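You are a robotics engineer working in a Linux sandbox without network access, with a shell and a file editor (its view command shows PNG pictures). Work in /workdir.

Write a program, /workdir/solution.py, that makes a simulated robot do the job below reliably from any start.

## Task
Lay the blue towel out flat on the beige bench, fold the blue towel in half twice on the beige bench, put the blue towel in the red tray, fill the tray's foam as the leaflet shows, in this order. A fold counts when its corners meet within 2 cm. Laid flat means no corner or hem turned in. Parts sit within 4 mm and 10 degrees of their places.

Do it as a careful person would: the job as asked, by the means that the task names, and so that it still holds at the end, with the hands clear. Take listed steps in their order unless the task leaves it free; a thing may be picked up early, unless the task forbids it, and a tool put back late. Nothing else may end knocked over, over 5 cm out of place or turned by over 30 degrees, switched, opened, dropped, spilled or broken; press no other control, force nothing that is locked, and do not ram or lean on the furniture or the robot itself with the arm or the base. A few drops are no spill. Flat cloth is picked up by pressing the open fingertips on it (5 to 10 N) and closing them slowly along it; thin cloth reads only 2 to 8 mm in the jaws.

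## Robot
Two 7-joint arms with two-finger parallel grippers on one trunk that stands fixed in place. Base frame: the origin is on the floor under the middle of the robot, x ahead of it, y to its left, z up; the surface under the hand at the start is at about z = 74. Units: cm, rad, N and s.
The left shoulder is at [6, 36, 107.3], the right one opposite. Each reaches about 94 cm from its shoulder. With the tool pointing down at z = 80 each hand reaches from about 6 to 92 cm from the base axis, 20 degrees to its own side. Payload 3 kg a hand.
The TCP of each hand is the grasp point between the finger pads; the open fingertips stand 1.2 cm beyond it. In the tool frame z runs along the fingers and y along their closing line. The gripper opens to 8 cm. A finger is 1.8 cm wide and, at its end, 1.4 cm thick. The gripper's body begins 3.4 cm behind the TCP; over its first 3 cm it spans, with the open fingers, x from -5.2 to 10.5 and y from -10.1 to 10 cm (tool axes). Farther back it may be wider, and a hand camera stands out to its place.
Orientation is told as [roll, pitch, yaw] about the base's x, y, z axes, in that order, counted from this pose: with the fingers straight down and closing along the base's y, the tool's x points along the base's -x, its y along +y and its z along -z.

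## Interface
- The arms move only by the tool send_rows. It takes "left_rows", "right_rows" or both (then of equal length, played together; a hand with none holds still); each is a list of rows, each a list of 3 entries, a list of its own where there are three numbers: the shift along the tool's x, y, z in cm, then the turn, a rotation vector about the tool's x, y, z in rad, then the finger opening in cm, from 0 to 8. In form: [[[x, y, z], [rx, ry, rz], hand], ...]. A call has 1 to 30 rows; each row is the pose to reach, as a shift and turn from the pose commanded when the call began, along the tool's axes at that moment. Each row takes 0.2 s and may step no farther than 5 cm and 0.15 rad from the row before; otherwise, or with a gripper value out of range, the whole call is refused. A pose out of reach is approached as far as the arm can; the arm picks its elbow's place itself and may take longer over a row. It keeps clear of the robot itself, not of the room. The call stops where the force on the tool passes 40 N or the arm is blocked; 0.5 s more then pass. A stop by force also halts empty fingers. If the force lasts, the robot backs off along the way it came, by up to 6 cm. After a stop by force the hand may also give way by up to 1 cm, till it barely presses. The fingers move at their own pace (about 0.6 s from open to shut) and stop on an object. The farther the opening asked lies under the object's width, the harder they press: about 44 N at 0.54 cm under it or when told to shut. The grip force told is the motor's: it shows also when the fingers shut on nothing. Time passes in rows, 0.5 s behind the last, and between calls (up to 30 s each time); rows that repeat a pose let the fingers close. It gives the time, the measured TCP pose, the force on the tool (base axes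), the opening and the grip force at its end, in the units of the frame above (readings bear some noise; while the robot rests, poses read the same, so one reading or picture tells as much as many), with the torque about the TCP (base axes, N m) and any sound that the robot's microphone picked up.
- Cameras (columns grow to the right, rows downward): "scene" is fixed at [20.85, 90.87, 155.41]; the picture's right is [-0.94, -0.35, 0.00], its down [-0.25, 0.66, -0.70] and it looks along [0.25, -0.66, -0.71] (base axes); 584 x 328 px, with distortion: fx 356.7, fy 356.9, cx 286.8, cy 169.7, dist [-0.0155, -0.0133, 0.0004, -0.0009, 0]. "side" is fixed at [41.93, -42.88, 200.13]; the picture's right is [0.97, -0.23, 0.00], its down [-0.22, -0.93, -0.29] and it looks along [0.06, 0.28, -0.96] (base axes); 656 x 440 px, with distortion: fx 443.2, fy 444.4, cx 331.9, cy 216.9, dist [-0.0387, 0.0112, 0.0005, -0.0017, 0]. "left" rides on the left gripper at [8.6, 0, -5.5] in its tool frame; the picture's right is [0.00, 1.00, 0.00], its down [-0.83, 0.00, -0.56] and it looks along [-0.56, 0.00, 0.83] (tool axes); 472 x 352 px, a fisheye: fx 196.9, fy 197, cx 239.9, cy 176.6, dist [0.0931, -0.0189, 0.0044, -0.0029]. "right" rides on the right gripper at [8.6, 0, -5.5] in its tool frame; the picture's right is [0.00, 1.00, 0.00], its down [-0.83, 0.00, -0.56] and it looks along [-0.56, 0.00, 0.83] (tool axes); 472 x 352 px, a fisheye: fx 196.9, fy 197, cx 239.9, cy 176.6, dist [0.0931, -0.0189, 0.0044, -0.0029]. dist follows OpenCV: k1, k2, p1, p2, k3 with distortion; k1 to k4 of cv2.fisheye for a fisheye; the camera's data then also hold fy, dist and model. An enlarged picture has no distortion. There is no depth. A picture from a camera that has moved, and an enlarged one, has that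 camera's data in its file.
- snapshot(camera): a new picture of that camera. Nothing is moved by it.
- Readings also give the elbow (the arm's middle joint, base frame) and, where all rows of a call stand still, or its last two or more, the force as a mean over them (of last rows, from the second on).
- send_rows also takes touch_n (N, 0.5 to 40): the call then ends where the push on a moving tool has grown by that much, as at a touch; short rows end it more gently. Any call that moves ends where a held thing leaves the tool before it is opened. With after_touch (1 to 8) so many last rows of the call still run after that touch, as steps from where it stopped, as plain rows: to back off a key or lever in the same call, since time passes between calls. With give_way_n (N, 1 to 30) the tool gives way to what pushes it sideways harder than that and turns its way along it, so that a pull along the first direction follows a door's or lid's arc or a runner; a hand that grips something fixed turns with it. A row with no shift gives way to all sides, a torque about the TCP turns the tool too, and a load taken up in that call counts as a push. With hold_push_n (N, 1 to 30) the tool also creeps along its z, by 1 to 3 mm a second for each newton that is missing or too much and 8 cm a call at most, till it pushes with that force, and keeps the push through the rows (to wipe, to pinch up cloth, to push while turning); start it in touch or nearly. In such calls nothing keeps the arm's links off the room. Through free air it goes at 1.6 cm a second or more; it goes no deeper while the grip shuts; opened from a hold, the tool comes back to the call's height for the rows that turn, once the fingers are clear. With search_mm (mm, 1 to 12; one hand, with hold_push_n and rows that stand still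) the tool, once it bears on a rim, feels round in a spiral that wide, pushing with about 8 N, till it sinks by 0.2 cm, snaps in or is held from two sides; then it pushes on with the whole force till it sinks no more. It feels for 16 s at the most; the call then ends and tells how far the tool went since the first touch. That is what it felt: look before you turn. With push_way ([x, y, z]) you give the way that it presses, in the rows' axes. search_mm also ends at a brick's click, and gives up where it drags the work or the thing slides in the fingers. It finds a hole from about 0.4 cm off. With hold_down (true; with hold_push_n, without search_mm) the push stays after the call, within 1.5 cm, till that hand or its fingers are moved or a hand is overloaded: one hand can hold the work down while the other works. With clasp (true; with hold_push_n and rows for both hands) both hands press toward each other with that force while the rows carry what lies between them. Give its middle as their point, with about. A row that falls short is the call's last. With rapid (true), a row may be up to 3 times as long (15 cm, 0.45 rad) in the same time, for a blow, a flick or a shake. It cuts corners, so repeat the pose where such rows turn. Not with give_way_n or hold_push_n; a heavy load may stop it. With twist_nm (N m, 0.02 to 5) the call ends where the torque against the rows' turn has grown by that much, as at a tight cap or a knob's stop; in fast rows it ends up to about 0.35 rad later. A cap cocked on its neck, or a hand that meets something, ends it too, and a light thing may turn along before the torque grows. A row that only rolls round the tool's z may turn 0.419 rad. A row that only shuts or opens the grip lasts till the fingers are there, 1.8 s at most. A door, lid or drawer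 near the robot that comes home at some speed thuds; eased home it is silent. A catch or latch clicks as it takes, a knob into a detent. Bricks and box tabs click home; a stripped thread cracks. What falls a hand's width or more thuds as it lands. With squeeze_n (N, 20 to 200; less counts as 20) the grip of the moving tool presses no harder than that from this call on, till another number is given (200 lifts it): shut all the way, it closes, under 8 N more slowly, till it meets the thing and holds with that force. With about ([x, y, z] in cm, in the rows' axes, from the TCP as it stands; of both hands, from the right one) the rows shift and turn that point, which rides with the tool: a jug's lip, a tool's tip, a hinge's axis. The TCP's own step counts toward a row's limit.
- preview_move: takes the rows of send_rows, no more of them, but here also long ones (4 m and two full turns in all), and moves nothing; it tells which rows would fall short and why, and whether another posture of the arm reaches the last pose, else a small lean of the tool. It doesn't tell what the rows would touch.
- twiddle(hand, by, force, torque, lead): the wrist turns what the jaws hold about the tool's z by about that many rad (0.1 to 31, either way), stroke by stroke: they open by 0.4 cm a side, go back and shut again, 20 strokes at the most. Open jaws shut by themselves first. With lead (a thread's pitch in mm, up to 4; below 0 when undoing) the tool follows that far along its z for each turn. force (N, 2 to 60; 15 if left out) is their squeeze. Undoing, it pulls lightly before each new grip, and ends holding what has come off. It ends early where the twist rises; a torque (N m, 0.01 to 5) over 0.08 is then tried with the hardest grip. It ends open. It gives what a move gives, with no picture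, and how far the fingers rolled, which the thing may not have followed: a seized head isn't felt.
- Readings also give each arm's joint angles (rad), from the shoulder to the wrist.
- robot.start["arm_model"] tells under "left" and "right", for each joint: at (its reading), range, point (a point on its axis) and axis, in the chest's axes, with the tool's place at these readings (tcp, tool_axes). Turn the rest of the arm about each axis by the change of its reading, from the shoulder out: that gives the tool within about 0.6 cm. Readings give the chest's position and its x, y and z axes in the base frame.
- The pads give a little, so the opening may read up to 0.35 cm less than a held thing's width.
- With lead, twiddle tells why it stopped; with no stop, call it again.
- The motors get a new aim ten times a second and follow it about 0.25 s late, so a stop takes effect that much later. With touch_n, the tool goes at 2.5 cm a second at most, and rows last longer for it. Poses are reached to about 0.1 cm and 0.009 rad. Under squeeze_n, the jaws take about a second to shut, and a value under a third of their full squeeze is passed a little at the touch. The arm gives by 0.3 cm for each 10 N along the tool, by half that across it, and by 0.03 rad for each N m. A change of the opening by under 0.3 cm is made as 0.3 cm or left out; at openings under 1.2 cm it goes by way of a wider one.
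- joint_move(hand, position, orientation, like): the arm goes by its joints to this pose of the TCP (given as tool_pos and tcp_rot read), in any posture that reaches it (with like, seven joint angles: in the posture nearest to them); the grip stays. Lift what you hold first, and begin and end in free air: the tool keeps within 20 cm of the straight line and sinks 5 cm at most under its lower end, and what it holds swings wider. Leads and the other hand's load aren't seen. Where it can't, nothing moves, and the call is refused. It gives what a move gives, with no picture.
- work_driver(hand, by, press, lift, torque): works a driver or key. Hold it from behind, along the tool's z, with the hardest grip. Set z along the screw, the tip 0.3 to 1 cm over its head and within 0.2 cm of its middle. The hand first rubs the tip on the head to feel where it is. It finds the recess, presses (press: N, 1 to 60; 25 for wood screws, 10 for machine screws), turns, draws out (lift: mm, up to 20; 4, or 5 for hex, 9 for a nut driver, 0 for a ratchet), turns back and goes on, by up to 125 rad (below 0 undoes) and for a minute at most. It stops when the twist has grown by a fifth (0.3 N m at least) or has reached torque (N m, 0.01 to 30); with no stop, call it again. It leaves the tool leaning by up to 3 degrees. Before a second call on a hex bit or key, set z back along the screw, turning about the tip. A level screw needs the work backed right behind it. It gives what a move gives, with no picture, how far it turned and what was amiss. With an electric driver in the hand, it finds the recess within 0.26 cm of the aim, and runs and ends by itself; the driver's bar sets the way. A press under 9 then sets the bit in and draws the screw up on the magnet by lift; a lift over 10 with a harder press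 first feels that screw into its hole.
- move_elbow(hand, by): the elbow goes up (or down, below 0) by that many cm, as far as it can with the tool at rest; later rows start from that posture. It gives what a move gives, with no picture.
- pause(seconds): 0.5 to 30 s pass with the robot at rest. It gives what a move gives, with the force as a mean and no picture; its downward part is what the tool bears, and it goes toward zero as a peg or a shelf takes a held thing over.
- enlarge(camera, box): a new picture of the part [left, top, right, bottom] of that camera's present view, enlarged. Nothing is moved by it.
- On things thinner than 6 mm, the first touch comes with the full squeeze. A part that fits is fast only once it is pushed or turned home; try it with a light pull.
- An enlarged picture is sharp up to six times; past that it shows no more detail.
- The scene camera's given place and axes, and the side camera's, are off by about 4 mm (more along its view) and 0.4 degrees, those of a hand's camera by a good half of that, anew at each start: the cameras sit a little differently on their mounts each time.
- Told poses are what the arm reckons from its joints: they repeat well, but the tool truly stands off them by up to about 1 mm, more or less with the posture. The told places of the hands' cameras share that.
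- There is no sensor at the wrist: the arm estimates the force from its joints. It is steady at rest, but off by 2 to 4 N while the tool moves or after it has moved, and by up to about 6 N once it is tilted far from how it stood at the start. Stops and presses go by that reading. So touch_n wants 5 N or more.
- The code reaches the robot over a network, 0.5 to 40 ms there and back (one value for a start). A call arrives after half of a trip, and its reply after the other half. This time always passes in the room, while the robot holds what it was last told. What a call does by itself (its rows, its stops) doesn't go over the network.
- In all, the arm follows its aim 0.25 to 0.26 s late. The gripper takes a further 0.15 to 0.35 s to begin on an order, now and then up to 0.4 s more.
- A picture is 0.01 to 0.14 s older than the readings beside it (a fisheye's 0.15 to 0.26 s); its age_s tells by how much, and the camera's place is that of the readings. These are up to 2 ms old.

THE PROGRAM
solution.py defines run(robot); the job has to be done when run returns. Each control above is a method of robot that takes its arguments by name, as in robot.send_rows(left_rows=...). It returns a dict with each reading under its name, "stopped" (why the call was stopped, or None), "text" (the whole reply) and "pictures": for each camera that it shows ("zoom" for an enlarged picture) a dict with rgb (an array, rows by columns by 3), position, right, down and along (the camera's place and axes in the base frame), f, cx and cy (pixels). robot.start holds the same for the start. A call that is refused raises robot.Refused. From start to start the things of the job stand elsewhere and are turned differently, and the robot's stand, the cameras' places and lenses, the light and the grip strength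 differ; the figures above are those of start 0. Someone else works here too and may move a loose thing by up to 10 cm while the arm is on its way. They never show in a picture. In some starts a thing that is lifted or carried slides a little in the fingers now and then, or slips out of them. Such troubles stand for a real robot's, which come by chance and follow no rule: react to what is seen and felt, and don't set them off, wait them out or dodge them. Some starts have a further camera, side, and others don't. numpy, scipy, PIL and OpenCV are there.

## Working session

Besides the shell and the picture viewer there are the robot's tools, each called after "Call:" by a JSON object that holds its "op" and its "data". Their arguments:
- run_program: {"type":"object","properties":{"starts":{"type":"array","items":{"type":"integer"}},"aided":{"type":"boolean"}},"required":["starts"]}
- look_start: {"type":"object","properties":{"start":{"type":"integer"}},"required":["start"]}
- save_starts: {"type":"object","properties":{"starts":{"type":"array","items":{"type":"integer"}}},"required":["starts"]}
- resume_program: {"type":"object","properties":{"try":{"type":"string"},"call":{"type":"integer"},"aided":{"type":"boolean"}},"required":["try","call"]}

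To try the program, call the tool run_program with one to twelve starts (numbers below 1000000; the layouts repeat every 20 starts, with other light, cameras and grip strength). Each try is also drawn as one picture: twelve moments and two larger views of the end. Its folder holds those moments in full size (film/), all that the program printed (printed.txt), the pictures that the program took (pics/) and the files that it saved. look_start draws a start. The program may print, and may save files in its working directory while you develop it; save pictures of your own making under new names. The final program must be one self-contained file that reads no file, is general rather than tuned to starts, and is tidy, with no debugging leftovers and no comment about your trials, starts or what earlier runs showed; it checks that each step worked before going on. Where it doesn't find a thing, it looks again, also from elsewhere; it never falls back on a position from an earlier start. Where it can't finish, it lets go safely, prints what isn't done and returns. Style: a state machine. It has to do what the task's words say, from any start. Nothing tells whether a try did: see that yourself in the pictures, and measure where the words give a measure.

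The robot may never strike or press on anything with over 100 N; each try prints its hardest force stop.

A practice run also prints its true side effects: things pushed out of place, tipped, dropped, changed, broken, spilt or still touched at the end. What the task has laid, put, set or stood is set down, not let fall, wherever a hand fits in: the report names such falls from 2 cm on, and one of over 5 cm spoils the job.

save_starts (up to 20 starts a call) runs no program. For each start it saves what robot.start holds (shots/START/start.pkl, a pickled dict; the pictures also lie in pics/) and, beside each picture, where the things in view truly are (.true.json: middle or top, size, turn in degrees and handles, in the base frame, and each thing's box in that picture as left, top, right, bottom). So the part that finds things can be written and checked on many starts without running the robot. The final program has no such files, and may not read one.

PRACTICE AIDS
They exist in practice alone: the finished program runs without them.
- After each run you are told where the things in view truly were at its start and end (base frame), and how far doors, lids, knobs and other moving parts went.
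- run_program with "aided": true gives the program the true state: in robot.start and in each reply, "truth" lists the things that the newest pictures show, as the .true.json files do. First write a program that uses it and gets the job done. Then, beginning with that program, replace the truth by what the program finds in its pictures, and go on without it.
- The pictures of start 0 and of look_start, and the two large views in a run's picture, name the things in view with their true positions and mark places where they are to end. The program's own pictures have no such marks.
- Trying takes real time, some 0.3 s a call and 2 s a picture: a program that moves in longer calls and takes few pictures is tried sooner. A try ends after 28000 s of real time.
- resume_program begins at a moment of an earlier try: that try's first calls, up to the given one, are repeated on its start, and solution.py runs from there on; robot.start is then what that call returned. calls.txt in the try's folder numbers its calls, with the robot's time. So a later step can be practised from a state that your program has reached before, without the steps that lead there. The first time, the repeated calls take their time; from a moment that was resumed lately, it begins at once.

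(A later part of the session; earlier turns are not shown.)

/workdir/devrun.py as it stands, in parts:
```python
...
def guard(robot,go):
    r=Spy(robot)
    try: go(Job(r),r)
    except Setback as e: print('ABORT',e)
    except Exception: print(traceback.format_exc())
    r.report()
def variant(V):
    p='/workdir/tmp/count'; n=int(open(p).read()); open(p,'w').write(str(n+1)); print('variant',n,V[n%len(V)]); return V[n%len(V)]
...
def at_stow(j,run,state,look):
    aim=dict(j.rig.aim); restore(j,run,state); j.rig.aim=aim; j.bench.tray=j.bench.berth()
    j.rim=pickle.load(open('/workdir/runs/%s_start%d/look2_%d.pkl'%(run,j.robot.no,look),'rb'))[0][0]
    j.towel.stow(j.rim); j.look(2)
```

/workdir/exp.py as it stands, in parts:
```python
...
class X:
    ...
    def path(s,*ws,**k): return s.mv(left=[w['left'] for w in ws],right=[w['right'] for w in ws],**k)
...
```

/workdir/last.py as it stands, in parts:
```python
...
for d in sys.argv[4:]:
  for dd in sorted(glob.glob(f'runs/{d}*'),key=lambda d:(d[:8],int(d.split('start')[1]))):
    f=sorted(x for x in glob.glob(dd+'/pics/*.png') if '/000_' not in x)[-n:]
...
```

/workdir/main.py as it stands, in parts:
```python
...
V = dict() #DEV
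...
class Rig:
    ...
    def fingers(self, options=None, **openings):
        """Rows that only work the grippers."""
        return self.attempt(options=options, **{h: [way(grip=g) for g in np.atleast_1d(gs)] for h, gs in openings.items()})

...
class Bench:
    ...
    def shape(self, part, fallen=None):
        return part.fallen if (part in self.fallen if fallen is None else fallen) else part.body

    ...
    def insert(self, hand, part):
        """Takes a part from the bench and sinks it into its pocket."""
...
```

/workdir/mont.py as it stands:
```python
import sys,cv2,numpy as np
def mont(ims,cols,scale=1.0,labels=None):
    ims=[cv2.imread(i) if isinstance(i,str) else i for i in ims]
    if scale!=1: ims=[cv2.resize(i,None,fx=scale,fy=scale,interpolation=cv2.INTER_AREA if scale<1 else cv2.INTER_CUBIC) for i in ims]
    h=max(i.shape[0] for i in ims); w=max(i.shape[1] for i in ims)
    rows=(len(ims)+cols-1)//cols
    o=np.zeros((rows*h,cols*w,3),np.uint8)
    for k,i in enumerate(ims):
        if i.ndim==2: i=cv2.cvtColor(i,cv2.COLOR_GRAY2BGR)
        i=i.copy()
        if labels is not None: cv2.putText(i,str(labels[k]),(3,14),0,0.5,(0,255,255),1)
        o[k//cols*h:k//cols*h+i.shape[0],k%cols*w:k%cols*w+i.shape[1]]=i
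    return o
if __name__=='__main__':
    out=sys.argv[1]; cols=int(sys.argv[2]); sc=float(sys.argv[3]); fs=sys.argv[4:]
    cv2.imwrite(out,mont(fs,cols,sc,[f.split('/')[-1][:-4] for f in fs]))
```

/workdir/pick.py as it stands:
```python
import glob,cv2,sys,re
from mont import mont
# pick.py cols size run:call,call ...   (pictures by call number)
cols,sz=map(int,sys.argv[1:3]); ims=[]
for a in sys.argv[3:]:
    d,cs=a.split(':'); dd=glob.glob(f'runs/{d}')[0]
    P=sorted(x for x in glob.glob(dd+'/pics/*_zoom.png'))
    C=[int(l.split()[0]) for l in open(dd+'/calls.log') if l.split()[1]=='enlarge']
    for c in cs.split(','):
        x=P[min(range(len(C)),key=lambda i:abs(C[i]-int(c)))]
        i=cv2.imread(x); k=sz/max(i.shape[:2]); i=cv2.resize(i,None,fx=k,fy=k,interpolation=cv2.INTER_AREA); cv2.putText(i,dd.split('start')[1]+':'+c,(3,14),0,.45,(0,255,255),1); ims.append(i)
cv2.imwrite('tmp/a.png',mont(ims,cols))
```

```bash
cd /workdir && cat src/1_see.py; cat lg.sh st.sh build.py
```

```text
# ---------------------------------------------------------------- seeing

def project(cam, points):
    """Pixels of base-frame points in a picture."""
    d = np.asarray(points, float) - cam["position"]
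    x, y, z = d @ cam["right"], d @ cam["down"], d @ cam["along"]
    if cam.get("model") == "fisheye":
        r = np.hypot(x, y) + 1e-9
        t = np.arctan2(r, z)
        scale = t * np.polyval([*cam["dist"][3::-1], 1], t * t) / r
    else:
        scale = 1 / np.maximum(z, 1e-3)
    return np.stack([cam["f"] * x * scale + cam["cx"], cam.get("fy", cam["f"]) * y * scale + cam["cy"]], -1)


class TopView:
    """A picture redrawn as a map of a level plane: columns run along x, rows along y."""

    def __init__(self, cam, centre, half, z=BENCH_Z, res=0.1):
        half = np.broadcast_to(half, 2)
        self.eye, self.origin, self.z, self.res = vec(*cam["position"]), vec(*centre[:2]) - half, z, res
        self.xy = np.stack(np.meshgrid(*(o + np.arange(0, 2 * h, res) for o, h in zip(self.origin, half))), -1)
        uv = project(cam, np.dstack([self.xy, np.full(self.xy.shape[:2], z)])).astype(np.float32)
        self.seen = ((uv > 0) & (uv < np.array(cam["rgb"].shape[1::-1]) - 1)).all(-1)
        smooth = cv2.GaussianBlur(cam["rgb"].astype(np.float32), (0, 0), 0.8)
        self.rgb = cv2.remap(smooth, uv[..., 0], uv[..., 1], cv2.INTER_LINEAR)

    def place(self, pixels):
        return self.origin + np.asarray(pixels, float) * self.res

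    def cast(self, points):
        """Where points in space show on the map."""
        d = np.asarray(points, float) - self.eye
        return self.eye[:2] + d[..., :2] * (self.z - self.eye[2]) / np.minimum(d[..., 2:], -1.0)

    def sample(self, image, points):
        pixels = (self.cast(points) - self.origin) / self.res
        return map_coordinates(image, [pixels[..., 1], pixels[..., 0]], order=1, mode="nearest")

    def silhouette(self, points, margin=0.0):
        pixels = np.clip((self.cast(points) - self.origin) / self.res, -9999, 9999).astype(np.int32)
        mask, hull = np.zeros(self.seen.shape, np.uint8), cv2.convexHull(pixels)
        cv2.fillConvexPoly(mask, hull, 1)
        cv2.polylines(mask, [hull], True, 1, 1 + int(2 * margin / self.res))
        return mask > 0

    def tint(self, paper):
        """Redness and blueness beside the bench's own colour, and brightness beside the pixel's surroundings."""
        c = self.rgb / paper + 0.08
        around = cv2.morphologyEx(c.max(-1), cv2.MORPH_CLOSE, np.ones((int(1.7 / self.res) | 1,) * 2))
        return np.log(c[..., 0] / c[..., 1]), np.log(c[..., 2] / c[..., 1]), c.max(-1) / around

    def patches(self, mask, least, speck=0.0, gap=0.0):
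        """The rims of a mask's patches of at least that area, largest first."""
        mask = (mask & self.seen).astype(np.uint8)
        for operation, size in ((cv2.MORPH_OPEN, speck), (cv2.MORPH_CLOSE, gap)):
            kernel = cv2.getStructuringElement(cv2.MORPH_ELLIPSE, (int(size / self.res) | 1,) * 2)
            mask = cv2.morphologyEx(mask, operation, kernel)
        rims = sorted(cv2.findContours(mask, cv2.RETR_LIST, cv2.CHAIN_APPROX_NONE)[0], key=cv2.contourArea)
        return [self.place(rim[:, 0]) for rim in rims[::-1] if cv2.contourArea(rim) * self.res ** 2 > least]

    def match(self, rim, shape, z, yaws):
        """The pose at height z in which a shape best fills a rim, and the mean misfit."""
        reach = (rim @ COMPASS).max(0) + self.res / 2
        level = z + shape[:, 2].mean()
        scale = (self.eye[2] - level) / (self.eye[2] - self.z)
        guess = self.eye[:2] + (rim.mean(0) - self.eye[:2]) * scale

        def misfit(p):
            return ((self.cast(posed(shape, vec(p[0], p[1], z, p[2]))) @ COMPASS).max(0) - reach) * scale

        yaw = min(yaws, key=lambda a: misfit([*guess, a]).std())
        fit = least_squares(lambda p: np.r_[misfit(p), 0.02 * (p[2] - yaw)], [*guess, yaw],
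                            loss="soft_l1", f_scale=0.05, max_nfev=30)
        return vec(fit.x[0], fit.x[1], z, fit.x[2]), np.abs(fit.fun).mean()


def bench_colour(view):
    palest = view.rgb.min(-1)
    low, high = np.percentile(palest[view.seen], [60, 80])
    return np.median(view.rgb[view.seen & (palest >= low) & (palest <= high)], 0)


def is_towel(u, v, w):
    return (u < -0.25) & (v > 0.22)


def is_tray(u, v, w):
    return (u > 0.45) & (v > -0.3)


def is_brass(u, v, w):
    """Brass, or the glare on it."""
    return (u > -0.08) & (u < 0.3) & ((v < -0.11) | (np.abs(v - 0.1) < 0.055)) & (w > 0.7)


def is_white(u, v, w):
    return np.hypot(u, v - 0.07) < 0.17


# a ring that tells a part from a speck on the bench or a shadow on the towel
PROOFS = {COUPLING: (turned((4.2, 0.85)), is_brass), LOCK: (turned((5.4, 0.45)), is_white)}


# the colour of a fallen part and the stretches of its length that have it
PAINT = {part: (part.colour, [(part.marker[:, 2].min(), part.height)]) for part in (OIL, BITS, PLUGS)}
PAINT[LOCK] = LOCK.colour, [(0, 2.1), (4.05, 4.9)]
PAINT[COUPLING] = lambda u, v, w: (u > 0.04) & (u < 0.35) & (v < -0.15), [(0, 4.2)]


def rises(view, shade, lines, across):
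    """How much a shade rises across each of the lines."""
    rise = view.sample(shade, lines + across) - view.sample(shade, lines - across)
    return 0.7 * np.median(rise, -1) + 0.3 * rise.mean(-1)


def find_edge(view, paper, farthest, depth, ys):
    """The x of the bench's front edge."""
    shade, xs = np.clip((view.rgb / paper).max(-1), 0.5, 1.0), farthest - np.arange(0, depth, 0.05)
    return xs[rises(view, shade, grid(xs, ys, [BENCH_Z])[:, :, 0], vec(0.2, 0, 0)).argmax()]


def find_bench(view, paper, tray):
    """The bench's front edge, its left end and the pose of the leaflet's lower right corner."""
    edge = find_edge(view, paper, tray[0] - 16, 15, tray[1] + np.arange(45, 75))
    shade, ys = np.clip((view.rgb / paper).max(-1), 0.57, 1.0), tray[1] + np.arange(60, 105, 0.1)
    lines = grid(edge + np.arange(2, 22), ys, [BENCH_Z])[:, :, 0].swapaxes(0, 1)
    end = ys[rises(view, shade, lines, vec(0, -0.4, 0)).argmax()]
    v = view.tint(paper)[1]
    shade = np.clip(v, 0, 0.07) * (v < 0.2)
    feet = grid(edge + np.arange(20, 44, 0.2), [end - 25], [BENCH_Z], np.arange(-0.25, 0.25, 0.01)).reshape(-1, 4)
    line = np.outer(np.arange(-15, 10, 0.5), [0, 1, 0])
    foot = feet[rises(view, shade, np.array([posed(line, f) for f in feet]), vec(0.35, 0, 0)).argmax()]
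    margin = posed(grid([0.6], np.arange(0, -36, -0.2), [0])[0, :, 0], foot)
    corner = margin[np.cumsum(view.sample(shade, margin) - 0.035).argmax()]
    return edge, end, vec(corner[0] - 0.6, corner[1], BENCH_Z, foot[3])


def find_parts(view, paper, hidden, floors):
    """Poses of the upright parts that a view shows; floors gives the height to look for each at."""
    tint, found, hidden = view.tint(paper), {}, hidden.copy()
    for part in sorted(floors, key=lambda p: (p is COUPLING, p is not OIL)):
        yaws = np.arange(0, part.period, 0.26) if part.period else [0.0]
        rims = view.patches(part.colour(*tint) & ~hidden, 0.6, speck=0.25, gap=0.1 if part is COUPLING else 0.4)
        fits = [view.match(rim, part.marker, floors[part], yaws) for rim in rims if np.ptp(rim, axis=0).max() < 12]
        if part in PROOFS:
            ring, colour = PROOFS[part]
            fits = [fit for fit in fits if colour(*(view.sample(c, posed(ring, fit[0])) for c in tint)).mean() > 0.6]
        pose, misfit = min(fits, key=lambda fit: fit[1], default=(None, np.inf))
        if misfit < 0.1 + 0.004 * (view.eye[2] - BENCH_Z):
            found[part] = pose
            hidden |= view.silhouette(posed(part.body, pose), 0.3)
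        globals().get('DBG', lambda *a: 0)(part, pose, misfit)
    return found


def fallen_pattern(part):
    """Points on a fallen part's painted stretches, on the rest of its upper side, and just round it."""
    heights, radius = np.unique(part.body[:, 2]), part.width() / 2
    along, across = grid(np.arange(0.15, part.height, 0.2), np.linspace(-0.85, 0.85, 5)).reshape(-1, 2).T
    half = np.interp(along, heights, [part.body[part.body[:, 2] == z, 0].max() for z in heights])
    top = np.c_[along, across * half, radius + (radius + 0 * half if part.period else half * np.sqrt(1 - across ** 2))]
    painted = np.any([(low < along) & (along < high) for low, high in PAINT[part][1]], 0)
    ends, sides = (along < 0.2) | (along == along.max()), np.abs(across) > 0.8
    ring = np.r_[top[ends] + np.outer(np.sign(along[ends] - 1), [0.4, 0, 0]), top[sides] * [1, 1 / 0.85, 1] + np.outer(across[sides], [0, 0.25, 0])]
    return top[painted], top[~painted], ring


def find_fallen(view, paper, hidden, part):
    """The pose of the foot of a part that lies on its side, and how well it fits the view (1 at best)."""
    tint, (paint, rest, ring) = view.tint(paper), fallen_pattern(part)
    coloured = PAINT[part][0](*tint) & ~hidden
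    plain = np.clip((np.abs(tint[1] + 0.02) - 0.035) / 0.04, 0, 1) * ~coloured
    colour, other = (cv2.GaussianBlur(shade.astype(np.float32), (0, 0), 0.12 / view.res) for shade in (coloured, plain))

    def misfit(p):
        def mean(shade, points):
            return view.sample(shade, posed(points, vec(p[0], p[1], BENCH_Z, p[2]))).mean()

        return mean(colour, ring) - mean(colour, paint) * (0.6 + 0.4 * mean(other, rest) - mean(colour, rest) if len(rest) else 1)

    guesses = []
    for rim in view.patches(coloured, 1.5, speck=0.25)[:3]:
        middle = view.eye[:2] + (rim.mean(0) - view.eye[:2]) * (view.eye[2] - BENCH_Z - part.width()) / (view.eye[2] - view.z)
        guesses += [vec(*(middle - towards(yaw) * np.mean(PAINT[part][1][0])), yaw) for yaw in np.arange(24) * np.pi / 12]
    fits = [minimize(misfit, p, method="Nelder-Mead", options={"initial_simplex": p + np.diag([0, 0.3, 0.3, 0.1])[:, 1:], "maxfev": 90})
            for p in sorted(guesses, key=misfit)[:6]]
    best = min(fits, key=lambda fit: fit.fun, default=None)
    return (vec(best.x[0], best.x[1], BENCH_Z, wrap(best.x[2])), -best.fun) if best else (None, 0.0)


def pocket_distance(part, xy, tray):
    """Signed distance of level points from a pocket's wall."""
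    pocket = pocket_of(part, tray)
    along = towards(pocket[3])
    offsets = (xy - pocket[:2]) @ np.array([along, perp(along)]).T
    return box_distance(offsets, part.hole) if part.period else norm(offsets) - part.hole[0]


def pocket_rays(view, tray, parts):
    """For each empty pocket in view, the sight lines that graze what shows of its yellow floor."""
    yellow = view.rgb[..., :2].min(-1) - view.rgb[..., 2]
    rays = {}
    for part in parts:
        near = (pocket_distance(part, view.xy, tray) < 0.8) & view.seen
        floor = yellow[near & (yellow > 12)]
        if floor.size * view.res ** 2 > 0.4:
            for rim in view.patches(near & (yellow > 0.45 * np.median(floor)), 0.3)[:1]:
                rays[part] = np.c_[rim, np.full(len(rim), view.z)][::2] - view.eye
    return rays


def pocket_misfit(eye, rays, tray):
    """How far such sight lines miss their pocket's rim or the foot of its wall."""
    return np.concatenate([np.maximum(*(pocket_distance(part, (eye + r * (z - eye[2]) / r[:, 2:])[:, :2], tray)
                                        for z in (FOAM_Z, POCKET_Z))) for part, r in rays.items()])
#!/bin/bash
for d in $(ls -d runs/$1* | sort -t t -k3 -n); do echo == ${d#runs/}; grep -v '^ *!![0-9]* stops so far[^/]*$' $d/log.txt | sed 's/ *!![0-9]* stops so far[^/]*$//; s/stops so far[^/]*\///' | grep -E "${2:-.}" | cut -c1-${3:-200}; done
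#!/bin/bash
# condensed state trace
for d in $(ls -d runs/$1* | sort -t t -k3 -n); do echo "== ${d#runs/}"; grep -E '>>|Setback|Giving|Not done|job is|^\[look[12]|Trace|Error|^END' $d/log.txt | sed -E 's/^>> ([a-z_]*) @([0-9]*) t[0-9]*/\1/; s/^\[look([12])\].*(meet|MEET) ([0-9.]*)/<\3>/; s/^\[look[12]\].*/<->/; s/Setback in .[a-z_]*.:(.*)/{\1}/; s/make_room/mr/; s/^assess$//; s/^END.*//' | uniq | tr '\n' ' ' | tr -s ' ' | cut -c1-${2:-700}; echo; done
import glob,sys,re
src='\n\n'.join(open(f).read().rstrip()+'\n' for f in sorted(glob.glob('/workdir/src/*.py')))
open('/workdir/main.py','w').write(src)
if 'final' in sys.argv:
    out=''.join(l for l in src.splitlines(True) if '#DEV' not in l and 'DBG' not in l)
    open('/workdir/solution.py','w').write(out)
```

```bash
cd /workdir && for d in runs/075_start*; do echo == $d; grep -E 'send_rows' $d/calls.log | sed -E 's/\[[^]]*\] \[[^]]*\] w/w/g; s/ q\[[^]]*\]//g; s/ F\[[^]]*\]//g' | grep -E 'w(0|1)\.[0-9]+ ' | cut -c1-120 | tail -32; done | head -90
```

```text
== runs/075_start261
== runs/075_start262
106 send_rows  t183.9 |l2 w0.26 |r2 w0.26
107 send_rows  t184.8 |l2 w0.26 |r2 w0.26
109 send_rows  t190.7 |l27 w0.26 |r27 w0.26
110 send_rows  t194.0 |l14 w0.26 |r14 w0.26
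111 send_rows  t195.3 |l4 w0.25 |r4 w0.26
120 send_rows  t216.5 |l5 w1.93 |r5 w4.6
122 send_rows squeeze_n=200 t227.6 |l14 w1.94 |r14 w1.3
124 send_rows  t234.0 |l3 w1.94 |r3 w0.44
131 send_rows squeeze_n=200 t242.3 |l10 w1.33 |r10 w0.35 !! stopped in row 10 (left hand): the held thing left the tool;
132 send_rows squeeze_n=200 t243.0 |l1 w1.3 |r1 w0.45
134 send_rows  t245.0 |l3 w0.19 |r3 w0.45
137 send_rows  t247.7 |l4 w0.19 |r4 w0.28
139 send_rows  t252.4 |l21 w0.19 |r21 w0.28
141 send_rows  t254.4 |l7 w0.19 |r7 w0.29
142 send_rows  t255.7 |l4 w0.19 |r4 w0.29
169 send_rows  t292.6 |l5 w1.96 |r5 w5.05
172 send_rows squeeze_n=200 t298.8 |l4 w1.94 |r4 w1.47
174 send_rows  t300.8 |l3 w1.94 |r3 w1.34
181 send_rows squeeze_n=200 t310.1 |l16 w3.25 |r16 w1.31 !! stopped in row 9 (left hand): the held thing left the tool; 
182 send_rows squeeze_n=200 t313.1 |l8 w1.44 |r8 w1.34
184 send_rows  t315.4 |l3 w0.32 |r3 w1.34
187 send_rows  t316.8 |l1 w0.32 |r1 w1.34
188 send_rows  t319.1 |l5 w0.32 |r5 w1.29
190 send_rows  t321.4 |l9 w0.32 |r9 w1.29
191 send_rows  t323.4 |l7 w0.32 |r7 w1.28
192 send_rows  t324.3 |l2 w0.32 |r2 w1.28
193 send_rows  t325.2 |l2 w0.32 |r2 w1.28
194 send_rows  t326.1 |l2 w0.32 |r2 w1.28
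195 send_rows  t327.0 |l2 w0.32 |r2 w1.28
196 send_rows  t328.8 |l6 w0.32 |r6 w1.28
198 send_rows  t333.5 |l21 w0.32 |r21 w1.28
199 send_rows  t334.8 |l4 w0.32 |r4 w1.28
== runs/075_start264
84 send_rows  t165.4 |l2 w0.3 |r2 w0.2
85 send_rows  t166.3 |l2 w0.3 |r2 w0.2
86 send_rows  t167.2 |l2 w0.3 |r2 w0.2
87 send_rows  t168.1 |l2 w0.3 |r2 w0.2
88 send_rows  t169.1 |l2 w0.3 |r2 w0.2
89 send_rows  t170.0 |l2 w0.3 |r2 w0.2
90 send_rows  t171.9 |l7 w0.3 |r7 w0.2
91 send_rows  t175.8 |l17 w0.3 |r17 w0.2
94 send_rows  t177.6 |l6 w0.3 |r6 w0.2
99 send_rows  t189.1 |l18 w0.42 |r18 w0.55
100 send_rows  t189.8 |l1 w0.42 |r1 w0.55
101 send_rows  t191.3 |l5 w0.42 |r5 w0.55
102 send_rows  t194.4 |l13 w0.42 |r13 w0.38
109 send_rows squeeze_n=200 t214.3 |l7 w0.3 |r7 w0.25
110 send_rows  t215.6 |l4 w0.3 |r4 w0.25
111 send_rows  t217.5 |l7 w0.3 |r7 w0.25
112 send_rows  t218.5 |l2 w0.3 |r2 w0.25
113 send_rows  t219.4 |l2 w0.3 |r2 w0.25
114 send_rows  t220.3 |l2 w0.3 |r2 w0.25
115 send_rows  t221.2 |l2 w0.3 |r2 w0.25
118 send_rows  t224.8 |l15 w0.3 |r15 w0.25
119 send_rows  t228.3 |l14 w0.3 |r14 w0.25
120 send_rows  t229.6 |l4 w0.3 |r4 w0.25
140 send_rows squeeze_n=200 t270.5 |l10 w1.65 |r10 w0.28 !! stopped in row 9 (left hand): the held thing left the tool; 
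141 send_rows squeeze_n=200 t272.1 |l2 w1.1 |r2 w0.28 !! stopped in row 2 (left hand): the held thing left the tool; the
142 send_rows squeeze_n=200 t273.5 |l1 w1.25 |r1 w0.28
144 send_rows  t274.5 |l3 w0.2 |r3 w0.28 !! stopped in row 2 (left hand): the force on the tool passed its limit at 40 N
145 send_rows  t275.4 |l2 w0.2 |r2 w0.28
148 send_rows  t277.5 |l4 w0.2 |r4 w0.28
150 send_rows  t282.1 |l20 w0.2 |r20 w0.28
152 send_rows  t283.8 |l6 w0.2 |r6 w0.28
153 send_rows  t285.2 |l4 w0.2 |r4 w0.28
== runs/075_start267
119 send_rows  t215.8 |l2 w0.25 |r2 w0.25
120 send_rows  t216.7 |l2 w0.25 |r2 w0.25
121 send_rows  t217.7 |l2 w0.25 |r2 w0.25
123 send_rows  t222.4 |l21 w0.25 |r21 w0.25
124 send_rows  t225.8 |l14 w0.25 |r14 w0.25
125 send_rows  t227.1 |l4 w0.25 |r4 w0.25
132 send_rows  t249.8 |l14 w1.94 |r14 w4.07
133 send_rows  t250.7 |l1 w1.94 |r1 w4.07
134 send_rows  t252.2 |l5 w1.91 |r5 w4.1
136 send_rows squeeze_n=200 t257.0 |l12 w1.91 |r12 w1.48
138 send_rows  t259.0 |l3 w1.91 |r3 w1.3
145 send_rows squeeze_n=200 t269.8 |l10 w1.44 |r10 w1.3 !! stopped in row 9 (left hand): the held thing left the tool; t
146 send_rows squeeze_n=200 t271.1 |l2 w1.22 |r2 w1.3
148 send_rows  t272.5 |l3 w0.18 |r3 w1.3
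151 send_rows  t274.0 |l1 w0.18 |r1 w1.3
152 send_rows  t275.3 |l4 w0.18 |r4 w1.3
154 send_rows  t279.9 |l20 w0.18 |r20 w1.3
156 send_rows  t281.9 |l7 w0.18 |r7 w1.3
157 send_rows  t283.2 |l4 w0.18 |r4 w1.3
196 send_rows squeeze_n=200 t337.3 |l16 w1.55 |r16 w1.37
198 send_rows  t339.6 |l3 w1.37 |r3 w1.37
201 send_rows  t341.1 |l1 w1.37 |r1 w1.37
```

```bash
cd /workdir && for d in runs/076_start* runs/079_start*; do echo == $d; grep -E 'send_rows' $d/calls.log | sed -E 's/\[[^]]*\] \[[^]]*\] w/w/g; s/ q\[[^]]*\]//g;' | cut -c1-190 | tail -32; done | head -70; ls runs/075_start270/ | head -40; sed -n 1,5p runs/075_start270/calls.txt
```

```text
== runs/076_start270
2 send_rows  t256.7 |l15 w1.96 g0.0 F[-1.0,0.3,-0.5] |r15 w5.1 g0.2 F[0.2,-0.2,0.1]
3 send_rows  t257.5 |l1 w1.96 g0.1 F[-0.3,-0.4,0.4] |r1 w5.1 g0.0 F[-0.2,-0.6,0.4]
4 send_rows  t259.0 |l5 w1.9 g0.0 F[-3.9,2.1,8.7] |r5 w5.09 g0.1 F[-0.5,-0.1,8.6]
6 send_rows squeeze_n=200 t263.8 |l16 w1.9 g0.1 F[-4.5,1.9,9.4] |r16 w1.55 g7.9 F[-4.8,1.9,9.2]
8 send_rows  t265.7 |l3 w1.9 g0.2 F[-4.4,2.1,9.3] |r3 w1.36 g21.1 F[-8.0,-0.5,9.3]
9 send_rows  t266.4 |r1 w1.36 g21.1 F[-7.8,-0.5,9.2]
11 send_rows  t270.4 |l6 w1.9 g0.1 F[-4.3,2.6,9.3] |r6 w1.34 g20.9 F[-6.2,-1.4,9.7]
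13 send_rows  t273.8 |l8 w1.9 g0.0 F[-4.4,2.8,9.0] |r8 w1.32 g21.2 F[-0.6,-3.1,13.8]
15 send_rows  t278.3 |l8 w1.9 g0.0 F[-4.7,2.8,9.9] |r8 w1.3 g20.5 F[-2.4,0.4,3.0]
17 send_rows  t280.9 |l6 w1.88 g0.1 F[-4.7,2.7,9.9] |r6 w1.3 g21.0 F[-2.3,-0.1,1.4]
== runs/079_start270
2 send_rows  t256.8 |l15 w1.96 g0.0 F[0.3,0.2,-1.1] |r15 w5.1 g0.2 F[0.7,-0.3,0.1]
3 send_rows  t257.6 |l1 w1.96 g0.0 F[-0.9,-0.8,0.6] |r1 w5.1 g0.1 F[0.3,-0.9,0.1]
4 send_rows  t259.1 |l5 w1.92 g0.0 F[-1.6,0.3,9.2] |r5 w5.09 g0.2 F[-0.2,-1.6,7.7]
6 send_rows squeeze_n=200 t262.9 |l12 w1.92 g0.1 F[-1.5,0.6,9.2] |r12 w2.18 g0.7 F[-2.1,-0.8,9.4]
8 send_rows  t265.2 |l3 w1.93 g0.1 F[-1.2,0.6,8.9] |r3 w1.36 g20.8 F[-9.1,-2.6,9.5]
9 send_rows  t265.9 |r1 w1.36 g21.0 F[-9.2,-2.6,9.7]
11 send_rows  t269.5 |l6 w1.92 g0.0 F[-1.4,1.1,9.5] |r6 w1.34 g19.6 F[-0.5,-0.3,2.2]
13 send_rows  t272.1 |l6 w1.92 g0.0 F[-1.3,1.0,9.4] |r6 w1.36 g18.6 F[-0.9,-0.5,2.0]
calls.log
calls.txt
film
film.png
log.txt
look0_52.pkl
look0_73.pkl
look0_80.pkl
look1_98.pkl
look2_131.pkl
look2_145.pkl
look2_184.pkl
pics
printed.txt
solution.py
state0.pkl
state131.pkl
state184.pkl
state34.pkl
state49.pkl
state52.pkl
state70.pkl
state73.pkl
state77.pkl
state8.pkl
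state80.pkl
state98.pkl
1 1.2 s send_rows
2 2.7 s send_rows
3 4.1 s send_rows
4 4.1 s snapshot
5 6.3 s send_rows
```

```bash
cd /workdir && cat > solution.py <<'EOF'
import sys; sys.path.insert(0,'/workdir')
from devrun import *
def go(j,r):
    rig=j.rig
    rig.fingers(left=[0,0],right=[0,0])
    rig.fingers(left=[3,3],right=[3,3])
    rig.fingers({'squeeze_n':200},right=[0,0])
    rig.fingers({'squeeze_n':200},left=[0,0])
    rig.fingers(left=[3,3],right=[3,3])
    rig.fingers({'squeeze_n':60},right=[0,0])
    rig.fingers({'squeeze_n':100},left=[0,0])
    rig.fingers(left=[3,3],right=[3,3])
    rig.fingers({'squeeze_n':30},left=[0,0],right=[0,0])
    rig.fingers(left=[3,3],right=[3,3])
    rig.fingers({'squeeze_n':200},left=[0,0],right=[0,0])
    print(rig.text)
def run(robot): guard(robot,go)
EOF
python pick.py 3 500 076_start270:5,7,10,12,14,16 2>&1 | tail -2; ls runs/076_start270/pics
```

```text
177_zoom.json
177_zoom.png
178_left.json
178_left.png
179_right.json
179_right.png
185_zoom.json
185_zoom.png
187_zoom.json
187_zoom.png
190_zoom.json
190_zoom.png
192_zoom.json
192_zoom.png
195_zoom.json
195_zoom.png
197_zoom.json
197_zoom.png
199_zoom.json
199_zoom.png
```

Call:
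{"op": "resume_program", "data": {"try": "075_start270", "call": 145, "aided": true}}

```text
start 270: the program ran to its end; ended at 269 s after 13 calls; force stops 0; side effects: none; picture: runs/080_start270/film.png
truly, at the start (base frame, cm): blue towel middle [62.6, -7.1, 75.8], its own corners [[65.7, -6.0, 74.1], [69.7, -16.0, 75.9], [61.3, -21.1, 74.1], [57.3, 2.1, 74.1]], 33% lying open; beige bench top [59.7, -2.0, 74.0], turned -90.0 degrees; red tray top [63.0, -34.0, 74.4], turned -90.0 degrees; grease tin middle [61.6, 17.4, 75.8], turned 83.0 degrees; oil bottle middle [43.5, 39.9, 78.3], turned -13.0 degrees; threadlock bottle middle [55.3, 16.6, 77.5], turned 59.0 degrees; bit case middle [47.2, 30.5, 76.1], turned -4.0 degrees; earplug case middle [59.7, 24.6, 76.0], turned 114.0 degrees; air coupling middle [37.8, 43.7, 76.1], turned -85.0 degrees; leaflet middle [75.8, 32.1, 88.3], turned -90.0 degrees; red tray middle [56.5, -34.0, 75.5], turned -90.0 degrees
truly, at the end (base frame, cm): blue towel middle [59.2, -10.1, 74.4], its own corners [[63.3, -20.0, 75.8], [63.7, -20.0, 74.1], [63.9, -20.0, 74.2], [63.4, -20.5, 75.4]], 27% lying open; beige bench top [59.7, -2.0, 74.0], turned -90.0 degrees; red tray top [56.4, -35.0, 74.4], turned -92.0 degrees; grease tin middle [41.2, 23.1, 75.8], turned 93.0 degrees; oil bottle middle [43.5, 39.9, 78.3], turned -13.0 degrees; threadlock bottle middle [57.1, 35.1, 77.5], turned 82.0 degrees; bit case middle [47.2, 30.5, 76.1], turned -4.0 degrees; earplug case middle [59.7, 24.6, 76.0], turned 114.0 degrees; air coupling middle [37.8, 43.7, 76.1], turned -85.0 degrees; leaflet middle [75.8, 32.1, 88.3], turned -90.0 degrees; red tray middle [49.9, -34.8, 75.5], turned -92.0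 degrees
```

```bash
cd /workdir && grep -E 'send_rows' runs/080_start270/calls.log | sed -E 's/\[[^]]*\] \[[^]]*\] w/w/g; s/ q\[[^]]*\]//g; s/ F\[[^]]*\]//g' | cut -c1-160; cat runs/080_start270/log.txt | head -40; cat pick.py; python pick.py 3 500 076_start270:185,187,190,192,195,197
```

```text
1 send_rows  t255.1 |l2 w0.0 g16.8 |r2 w0.0 g16.4
2 send_rows  t256.4 |l2 w3.0 g0.0 |r2 w3.0 g0.1
3 send_rows squeeze_n=200 t257.8 |r2 w0.0 g16.0
4 send_rows squeeze_n=200 t259.1 |l2 w0.0 g16.6
5 send_rows  t260.4 |l2 w3.0 g0.0 |r2 w3.0 g0.0
6 send_rows squeeze_n=60 t261.8 |r2 w0.0 g17.0
7 send_rows squeeze_n=100 t263.1 |l2 w0.0 g16.7
8 send_rows  t264.5 |l2 w3.0 g0.1 |r2 w3.0 g0.0
9 send_rows squeeze_n=30 t265.8 |l2 w0.0 g16.8 |r2 w0.0 g16.8
10 send_rows  t267.4 |l2 w3.0 g0.1 |r2 w3.0 g0.0
11 send_rows squeeze_n=200 t268.7 |l2 w0.0 g17.2 |r2 w0.0 g16.7
time: 268.7
left_tool_pos: [46.06, 27.77, 107.93]
left_tcp_rot: [-0.002, -0.002, -0.9]
left_ft_force: [0.4, 0.4, -0.7]
left_mean force: [0.38, 0.44, -0.71]
left_torque: [0.15, -0.04, 0.09]
left_gripper_width: 0.0
left_grip_force: 17.2
left_joint angles: [-1.702, 0.93, 2.122, 2.431, -0.766, 1.389, -0.061]
left_elbow: [10.01, 59.5, 129.6]
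right_tool_pos: [63.34, -9.82, 97.27]
right_tcp_rot: [0.002, 0.299, -0.002]
right_ft_force: [0.4, -0.4, 0.0]
right_mean force: [0.22, -0.39, -0.12]
right_torque: [0.14, 0.16, 0.06]
right_gripper_width: 0.0
right_grip_force: 16.7
right_joint angles: [-0.485, 0.99, 1.274, 1.527, -0.73, 1.539, 0.855]
right_elbow: [34.19, -42.0, 122.6]
left joints allow a turn about the tool's z of: [3.84, -2.618]
right joints allow a turn about the tool's z of: [1.396, -4.712]
chest position: [0.01, 0.02, 107.3]
chest axes: [[1.0, 0.0, 0.0], [0.0, 1.0, 0.0], [0.0, 0.0, 1.0]]
[end] #11 t269/22 (27.3 2.5 1.8) (27.8 2.5 0.1) (27.9 2.5 0.2) (27.4 2.0 1.4) 0.27 top 1.9 MEET 0.7
   in tray [[12.9, 15.3, 1.8], [13.3, 15.3, 0.1], [13.5, 15.3, 0.2], [13.0, 14.8, 1.4]]
END tray [-6.6 -0.8] -2.0 oil 82.05/-0.50/0 gre 50.61/-0.50/0 bit 64.69/-0.50/88 thr 72.93/-0.50/0 air 85.84/-0.50/0 ear 53.82/-0.50/26
import glob,cv2,sys,re
from mont import mont
# pick.py cols size run:call,call ...   (pictures by call number)
cols,sz=map(int,sys.argv[1:3]); ims=[]
for a in sys.argv[3:]:
    d,cs=a.split(':'); dd=glob.glob(f'runs/{d}')[0]
    P=sorted(x for x in glob.glob(dd+'/pics/*_zoom.png'))
    C=[int(l.split()[0]) for l in open(dd+'/calls.log') if l.split()[1]=='enlarge']
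    for c in cs.split(','):
        x=P[min(range(len(C)),key=lambda i:abs(C[i]-int(c)))]
        i=cv2.imread(x); k=sz/max(i.shape[:2]); i=cv2.resize(i,None,fx=k,fy=k,interpolation=cv2.INTER_AREA); cv2.putText(i,dd.split('start')[1]+':'+c,(3,14),0,.45,(0,255,255),1); ims.append(i)
cv2.imwrite('tmp/a.png',mont(ims,cols))
```

View /workdir/tmp/a.png

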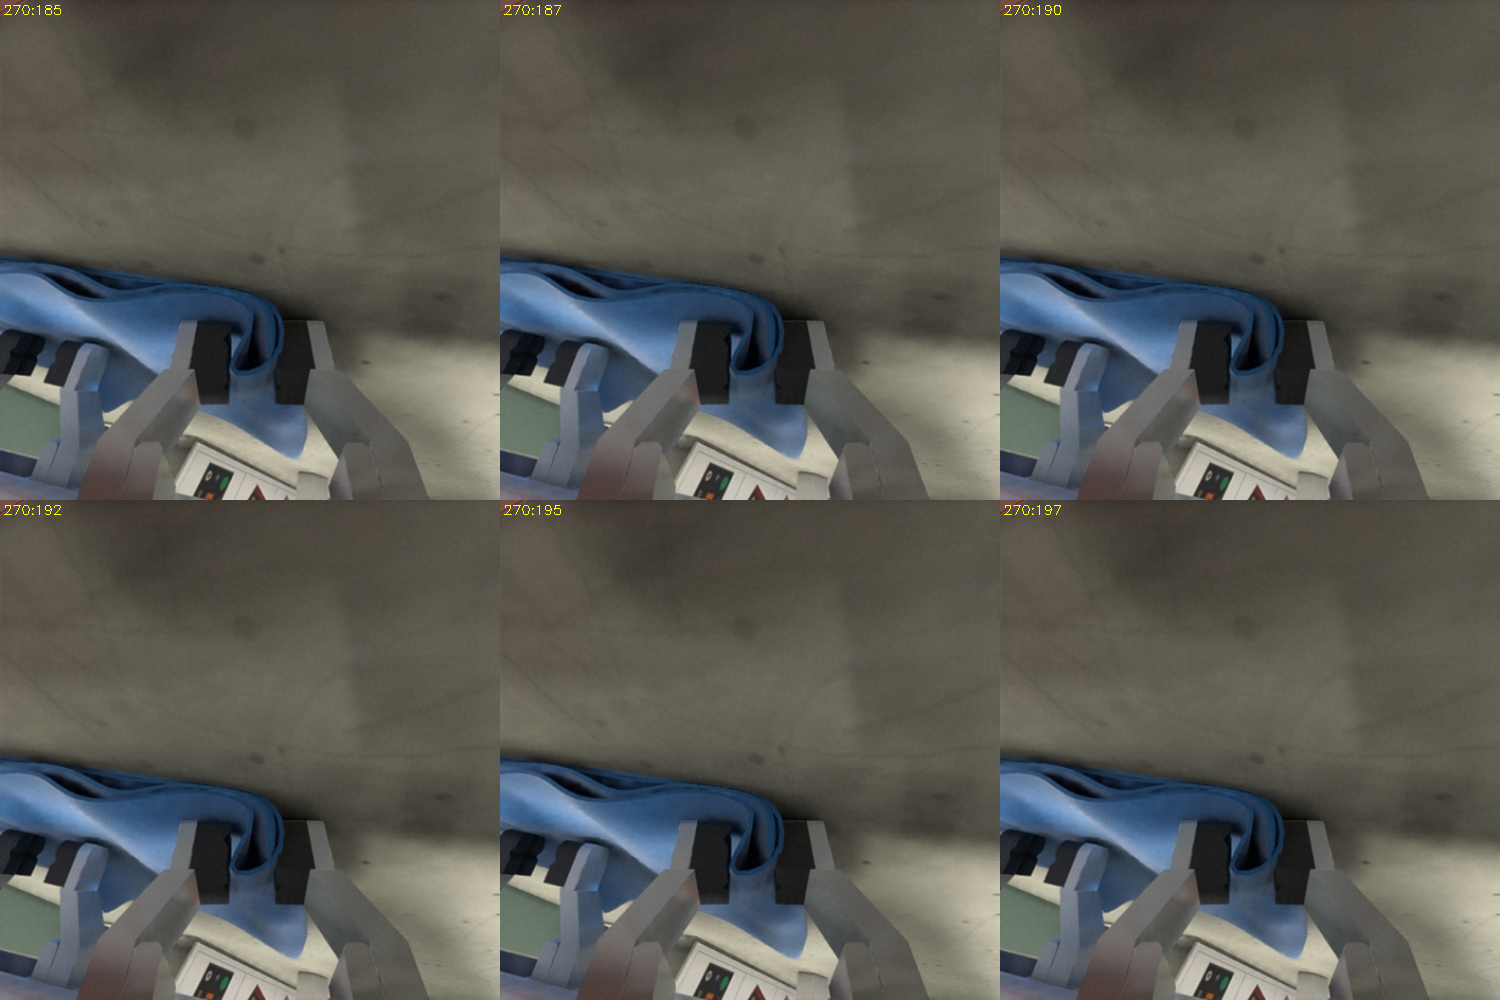

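```bash
cd /workdir && echo 0 > tmp/count && cat > solution.py <<'EOF'
import sys; sys.path.insert(0,'/workdir')
from devrun import *
def go(j,r):
    main.V.update(pics=1,**variant([dict(bite=5.2,stop=1),dict(bite=6.3,stop=1)]))
    at_stow(j,'075',131,145)
def run(robot): guard(robot,go)
EOF
python build.py
```

```text
(no output)
```

Call:
{"op": "resume_program", "data": {"try": "075_start270", "call": 145, "aided": true}}

```text
start 270: the program ran to its end; ended at 268 s after 12 calls; force stops 0; side effects: shift towel is still touched; picture: runs/081_start270/film.png
truly, at the start (base frame, cm): blue towel middle [62.6, -7.1, 75.8], its own corners [[65.7, -6.0, 74.1], [69.7, -16.0, 75.9], [61.3, -21.1, 74.1], [57.3, 2.1, 74.1]], 33% lying open; beige bench top [59.7, -2.0, 74.0], turned -90.0 degrees; red tray top [63.0, -34.0, 74.4], turned -90.0 degrees; grease tin middle [61.6, 17.4, 75.8], turned 83.0 degrees; oil bottle middle [43.5, 39.9, 78.3], turned -13.0 degrees; threadlock bottle middle [55.3, 16.6, 77.5], turned 59.0 degrees; bit case middle [47.2, 30.5, 76.1], turned -4.0 degrees; earplug case middle [59.7, 24.6, 76.0], turned 114.0 degrees; air coupling middle [37.8, 43.7, 76.1], turned -85.0 degrees; leaflet middle [75.8, 32.1, 88.3], turned -90.0 degrees; red tray middle [56.5, -34.0, 75.5], turned -90.0 degrees
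truly, at the end (base frame, cm): blue towel middle [59.2, -10.6, 74.5], its own corners [[63.2, -20.2, 75.7], [63.7, -20.0, 74.1], [63.9, -20.1, 74.2], [63.4, -20.6, 75.4]], 24% lying open; beige bench top [59.7, -2.0, 74.0], turned -90.0 degrees; red tray top [56.4, -35.0, 74.4], turned -92.0 degrees; grease tin middle [41.2, 23.1, 75.8], turned 93.0 degrees; oil bottle middle [43.5, 39.9, 78.3], turned -13.0 degrees; threadlock bottle middle [57.1, 35.1, 77.5], turned 82.0 degrees; bit case middle [47.2, 30.5, 76.1], turned -4.0 degrees; earplug case middle [59.7, 24.6, 76.0], turned 114.0 degrees; air coupling middle [37.8, 43.7, 76.1], turned -85.0 degrees; red tray middle [49.9, -34.8, 75.5], turned -92.0 degrees
```

Call:
{"op": "resume_program", "data": {"try": "075_start270", "call": 145, "aided": true}}

```text
start 270: the program ran to its end; ended at 269 s after 12 calls; force stops 0; side effects: shift towel is still touched; picture: runs/082_start270/film.png
truly, at the start (base frame, cm): blue towel middle [62.6, -7.1, 75.8], its own corners [[65.7, -6.0, 74.1], [69.7, -16.0, 75.9], [61.3, -21.1, 74.1], [57.3, 2.1, 74.1]], 33% lying open; beige bench top [59.7, -2.0, 74.0], turned -90.0 degrees; red tray top [63.0, -34.0, 74.4], turned -90.0 degrees; grease tin middle [61.6, 17.4, 75.8], turned 83.0 degrees; oil bottle middle [43.5, 39.9, 78.3], turned -13.0 degrees; threadlock bottle middle [55.3, 16.6, 77.5], turned 59.0 degrees; bit case middle [47.2, 30.5, 76.1], turned -4.0 degrees; earplug case middle [59.7, 24.6, 76.0], turned 114.0 degrees; air coupling middle [37.8, 43.7, 76.1], turned -85.0 degrees; leaflet middle [75.8, 32.1, 88.3], turned -90.0 degrees; red tray middle [56.5, -34.0, 75.5], turned -90.0 degrees
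truly, at the end (base frame, cm): blue towel middle [59.6, -10.6, 74.7], its own corners [[62.6, -20.4, 75.0], [63.7, -20.0, 74.1], [64.0, -20.0, 74.2], [63.4, -20.6, 75.4]], 22% lying open; beige bench top [59.7, -2.0, 74.0], turned -90.0 degrees; red tray top [56.4, -35.0, 74.4], turned -92.0 degrees; grease tin middle [41.2, 23.1, 75.8], turned 93.0 degrees; oil bottle middle [43.5, 39.9, 78.3], turned -13.0 degrees; threadlock bottle middle [57.1, 35.1, 77.5], turned 82.0 degrees; bit case middle [47.2, 30.5, 76.1], turned -4.0 degrees; earplug case middle [59.7, 24.6, 76.0], turned 114.0 degrees; air coupling middle [37.8, 43.7, 76.1], turned -85.0 degrees; red tray middle [49.9, -34.8, 75.5], turned -92.0 degrees
```

```bash
cd /workdir; ./lg.sh 081; ./lg.sh 082; cat > lastpics.py <<'EOF'
import glob,cv2,sys
from mont import mont
# lastpics.py cols size n run...
cols,sz,n=map(int,sys.argv[1:4]); ims=[]
for d in sys.argv[4:]:
    dd=glob.glob(f'runs/{d}*')[0]
    k=sum(l.split()[1]=='enlarge' for l in open(dd+'/calls.log'))
    for x in sorted(glob.glob(dd+'/pics/*_zoom.png'))[-k:][-n:]:
        i=cv2.imread(x); s=sz/max(i.shape[:2]); i=cv2.resize(i,None,fx=s,fy=s,interpolation=cv2.INTER_AREA); cv2.putText(i,d+':'+x[-12:-9],(3,14),0,.45,(0,255,255),1); ims.append(i)
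cv2.imwrite('tmp/a.png',mont(ims,cols))
EOF
python lastpics.py 3 450 3 081 082
```

```text
== 081_start270
variant 0 {'bite': 5.2, 'stop': 1}
  aside 7.0 [-0.23  0.09]  press [(0.44, 8), (0.33, 8)][pinned] #5 t259/20 (27.1 2.5 2.0) (27.8 2.5 0.1) (27.9 2.5 0.2) (27.4 2.0 1.5) 0.27 top 2.0 MEET 0.8
[11.  9.][narrow] #7 t265/59 (27.2 2.3 1.6) (27.8 2.5 0.1) (27.9 2.4 0.2) (27.4 1.9 1.5) 0.24 top 3.1 MEET 0.7
[9. 9.] 1.28[shut] #10 t268/80 (27.2 2.3 1.7) (27.8 2.5 0.1) (27.9 2.4 0.2) (27.4 1.9 1.4) 0.24 top 3.2 MEET 0.7
ABORT stop
[end] #10 t268/80 (27.2 2.3 1.7) (27.8 2.5 0.1) (27.9 2.4 0.2) (27.4 1.9 1.4) 0.24 top 3.2 MEET 0.7
   in tray [[12.8, 15.1, 1.7], [13.3, 15.3, 0.1], [13.5, 15.2, 0.2], [13.0, 14.7, 1.4]]
END tray [-6.6 -0.8] -2.0 oil 82.05/-0.50/0 gre 50.61/-0.50/0 bit 64.69/-0.50/88 thr 72.93/-0.50/0 air 85.84/-0.50/0 ear 53.82/-0.50/26
== 082_start270
variant 1 {'bite': 6.3, 'stop': 1}
  aside 7.0 [-0.23  0.09]  press [(0.43, 9), (0.35, 9)][pinned] #5 t259/22 (27.0 2.5 2.1) (27.8 2.5 0.1) (27.9 2.5 0.2) (27.4 2.0 1.5) 0.27 top 2.1 MEET 0.9
[9. 9.][narrow] #7 t266/69 (26.9 2.3 1.7) (27.8 2.5 0.1) (27.9 2.5 0.2) (27.3 1.9 1.4) 0.23 top 3.5 MEET 1.0
[9. 9.] 1.0[shut] #10 t269/86 (26.6 2.1 1.0) (27.8 2.5 0.1) (28.0 2.5 0.2) (27.4 1.9 1.4) 0.22 top 3.7 MEET 1.5
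ABORT stop
[end] #10 t269/86 (26.6 2.1 1.0) (27.8 2.5 0.1) (28.0 2.5 0.2) (27.4 1.9 1.4) 0.22 top 3.7 MEET 1.5
   in tray [[12.2, 14.8, 1.0], [13.3, 15.3, 0.1], [13.6, 15.3, 0.2], [13.0, 14.7, 1.4]]
END tray [-6.6 -0.8] -2.0 oil 82.05/-0.50/0 gre 50.61/-0.50/0 bit 64.69/-0.50/88 thr 72.93/-0.50/0 air 85.84/-0.50/0 ear 53.82/-0.50/26
```

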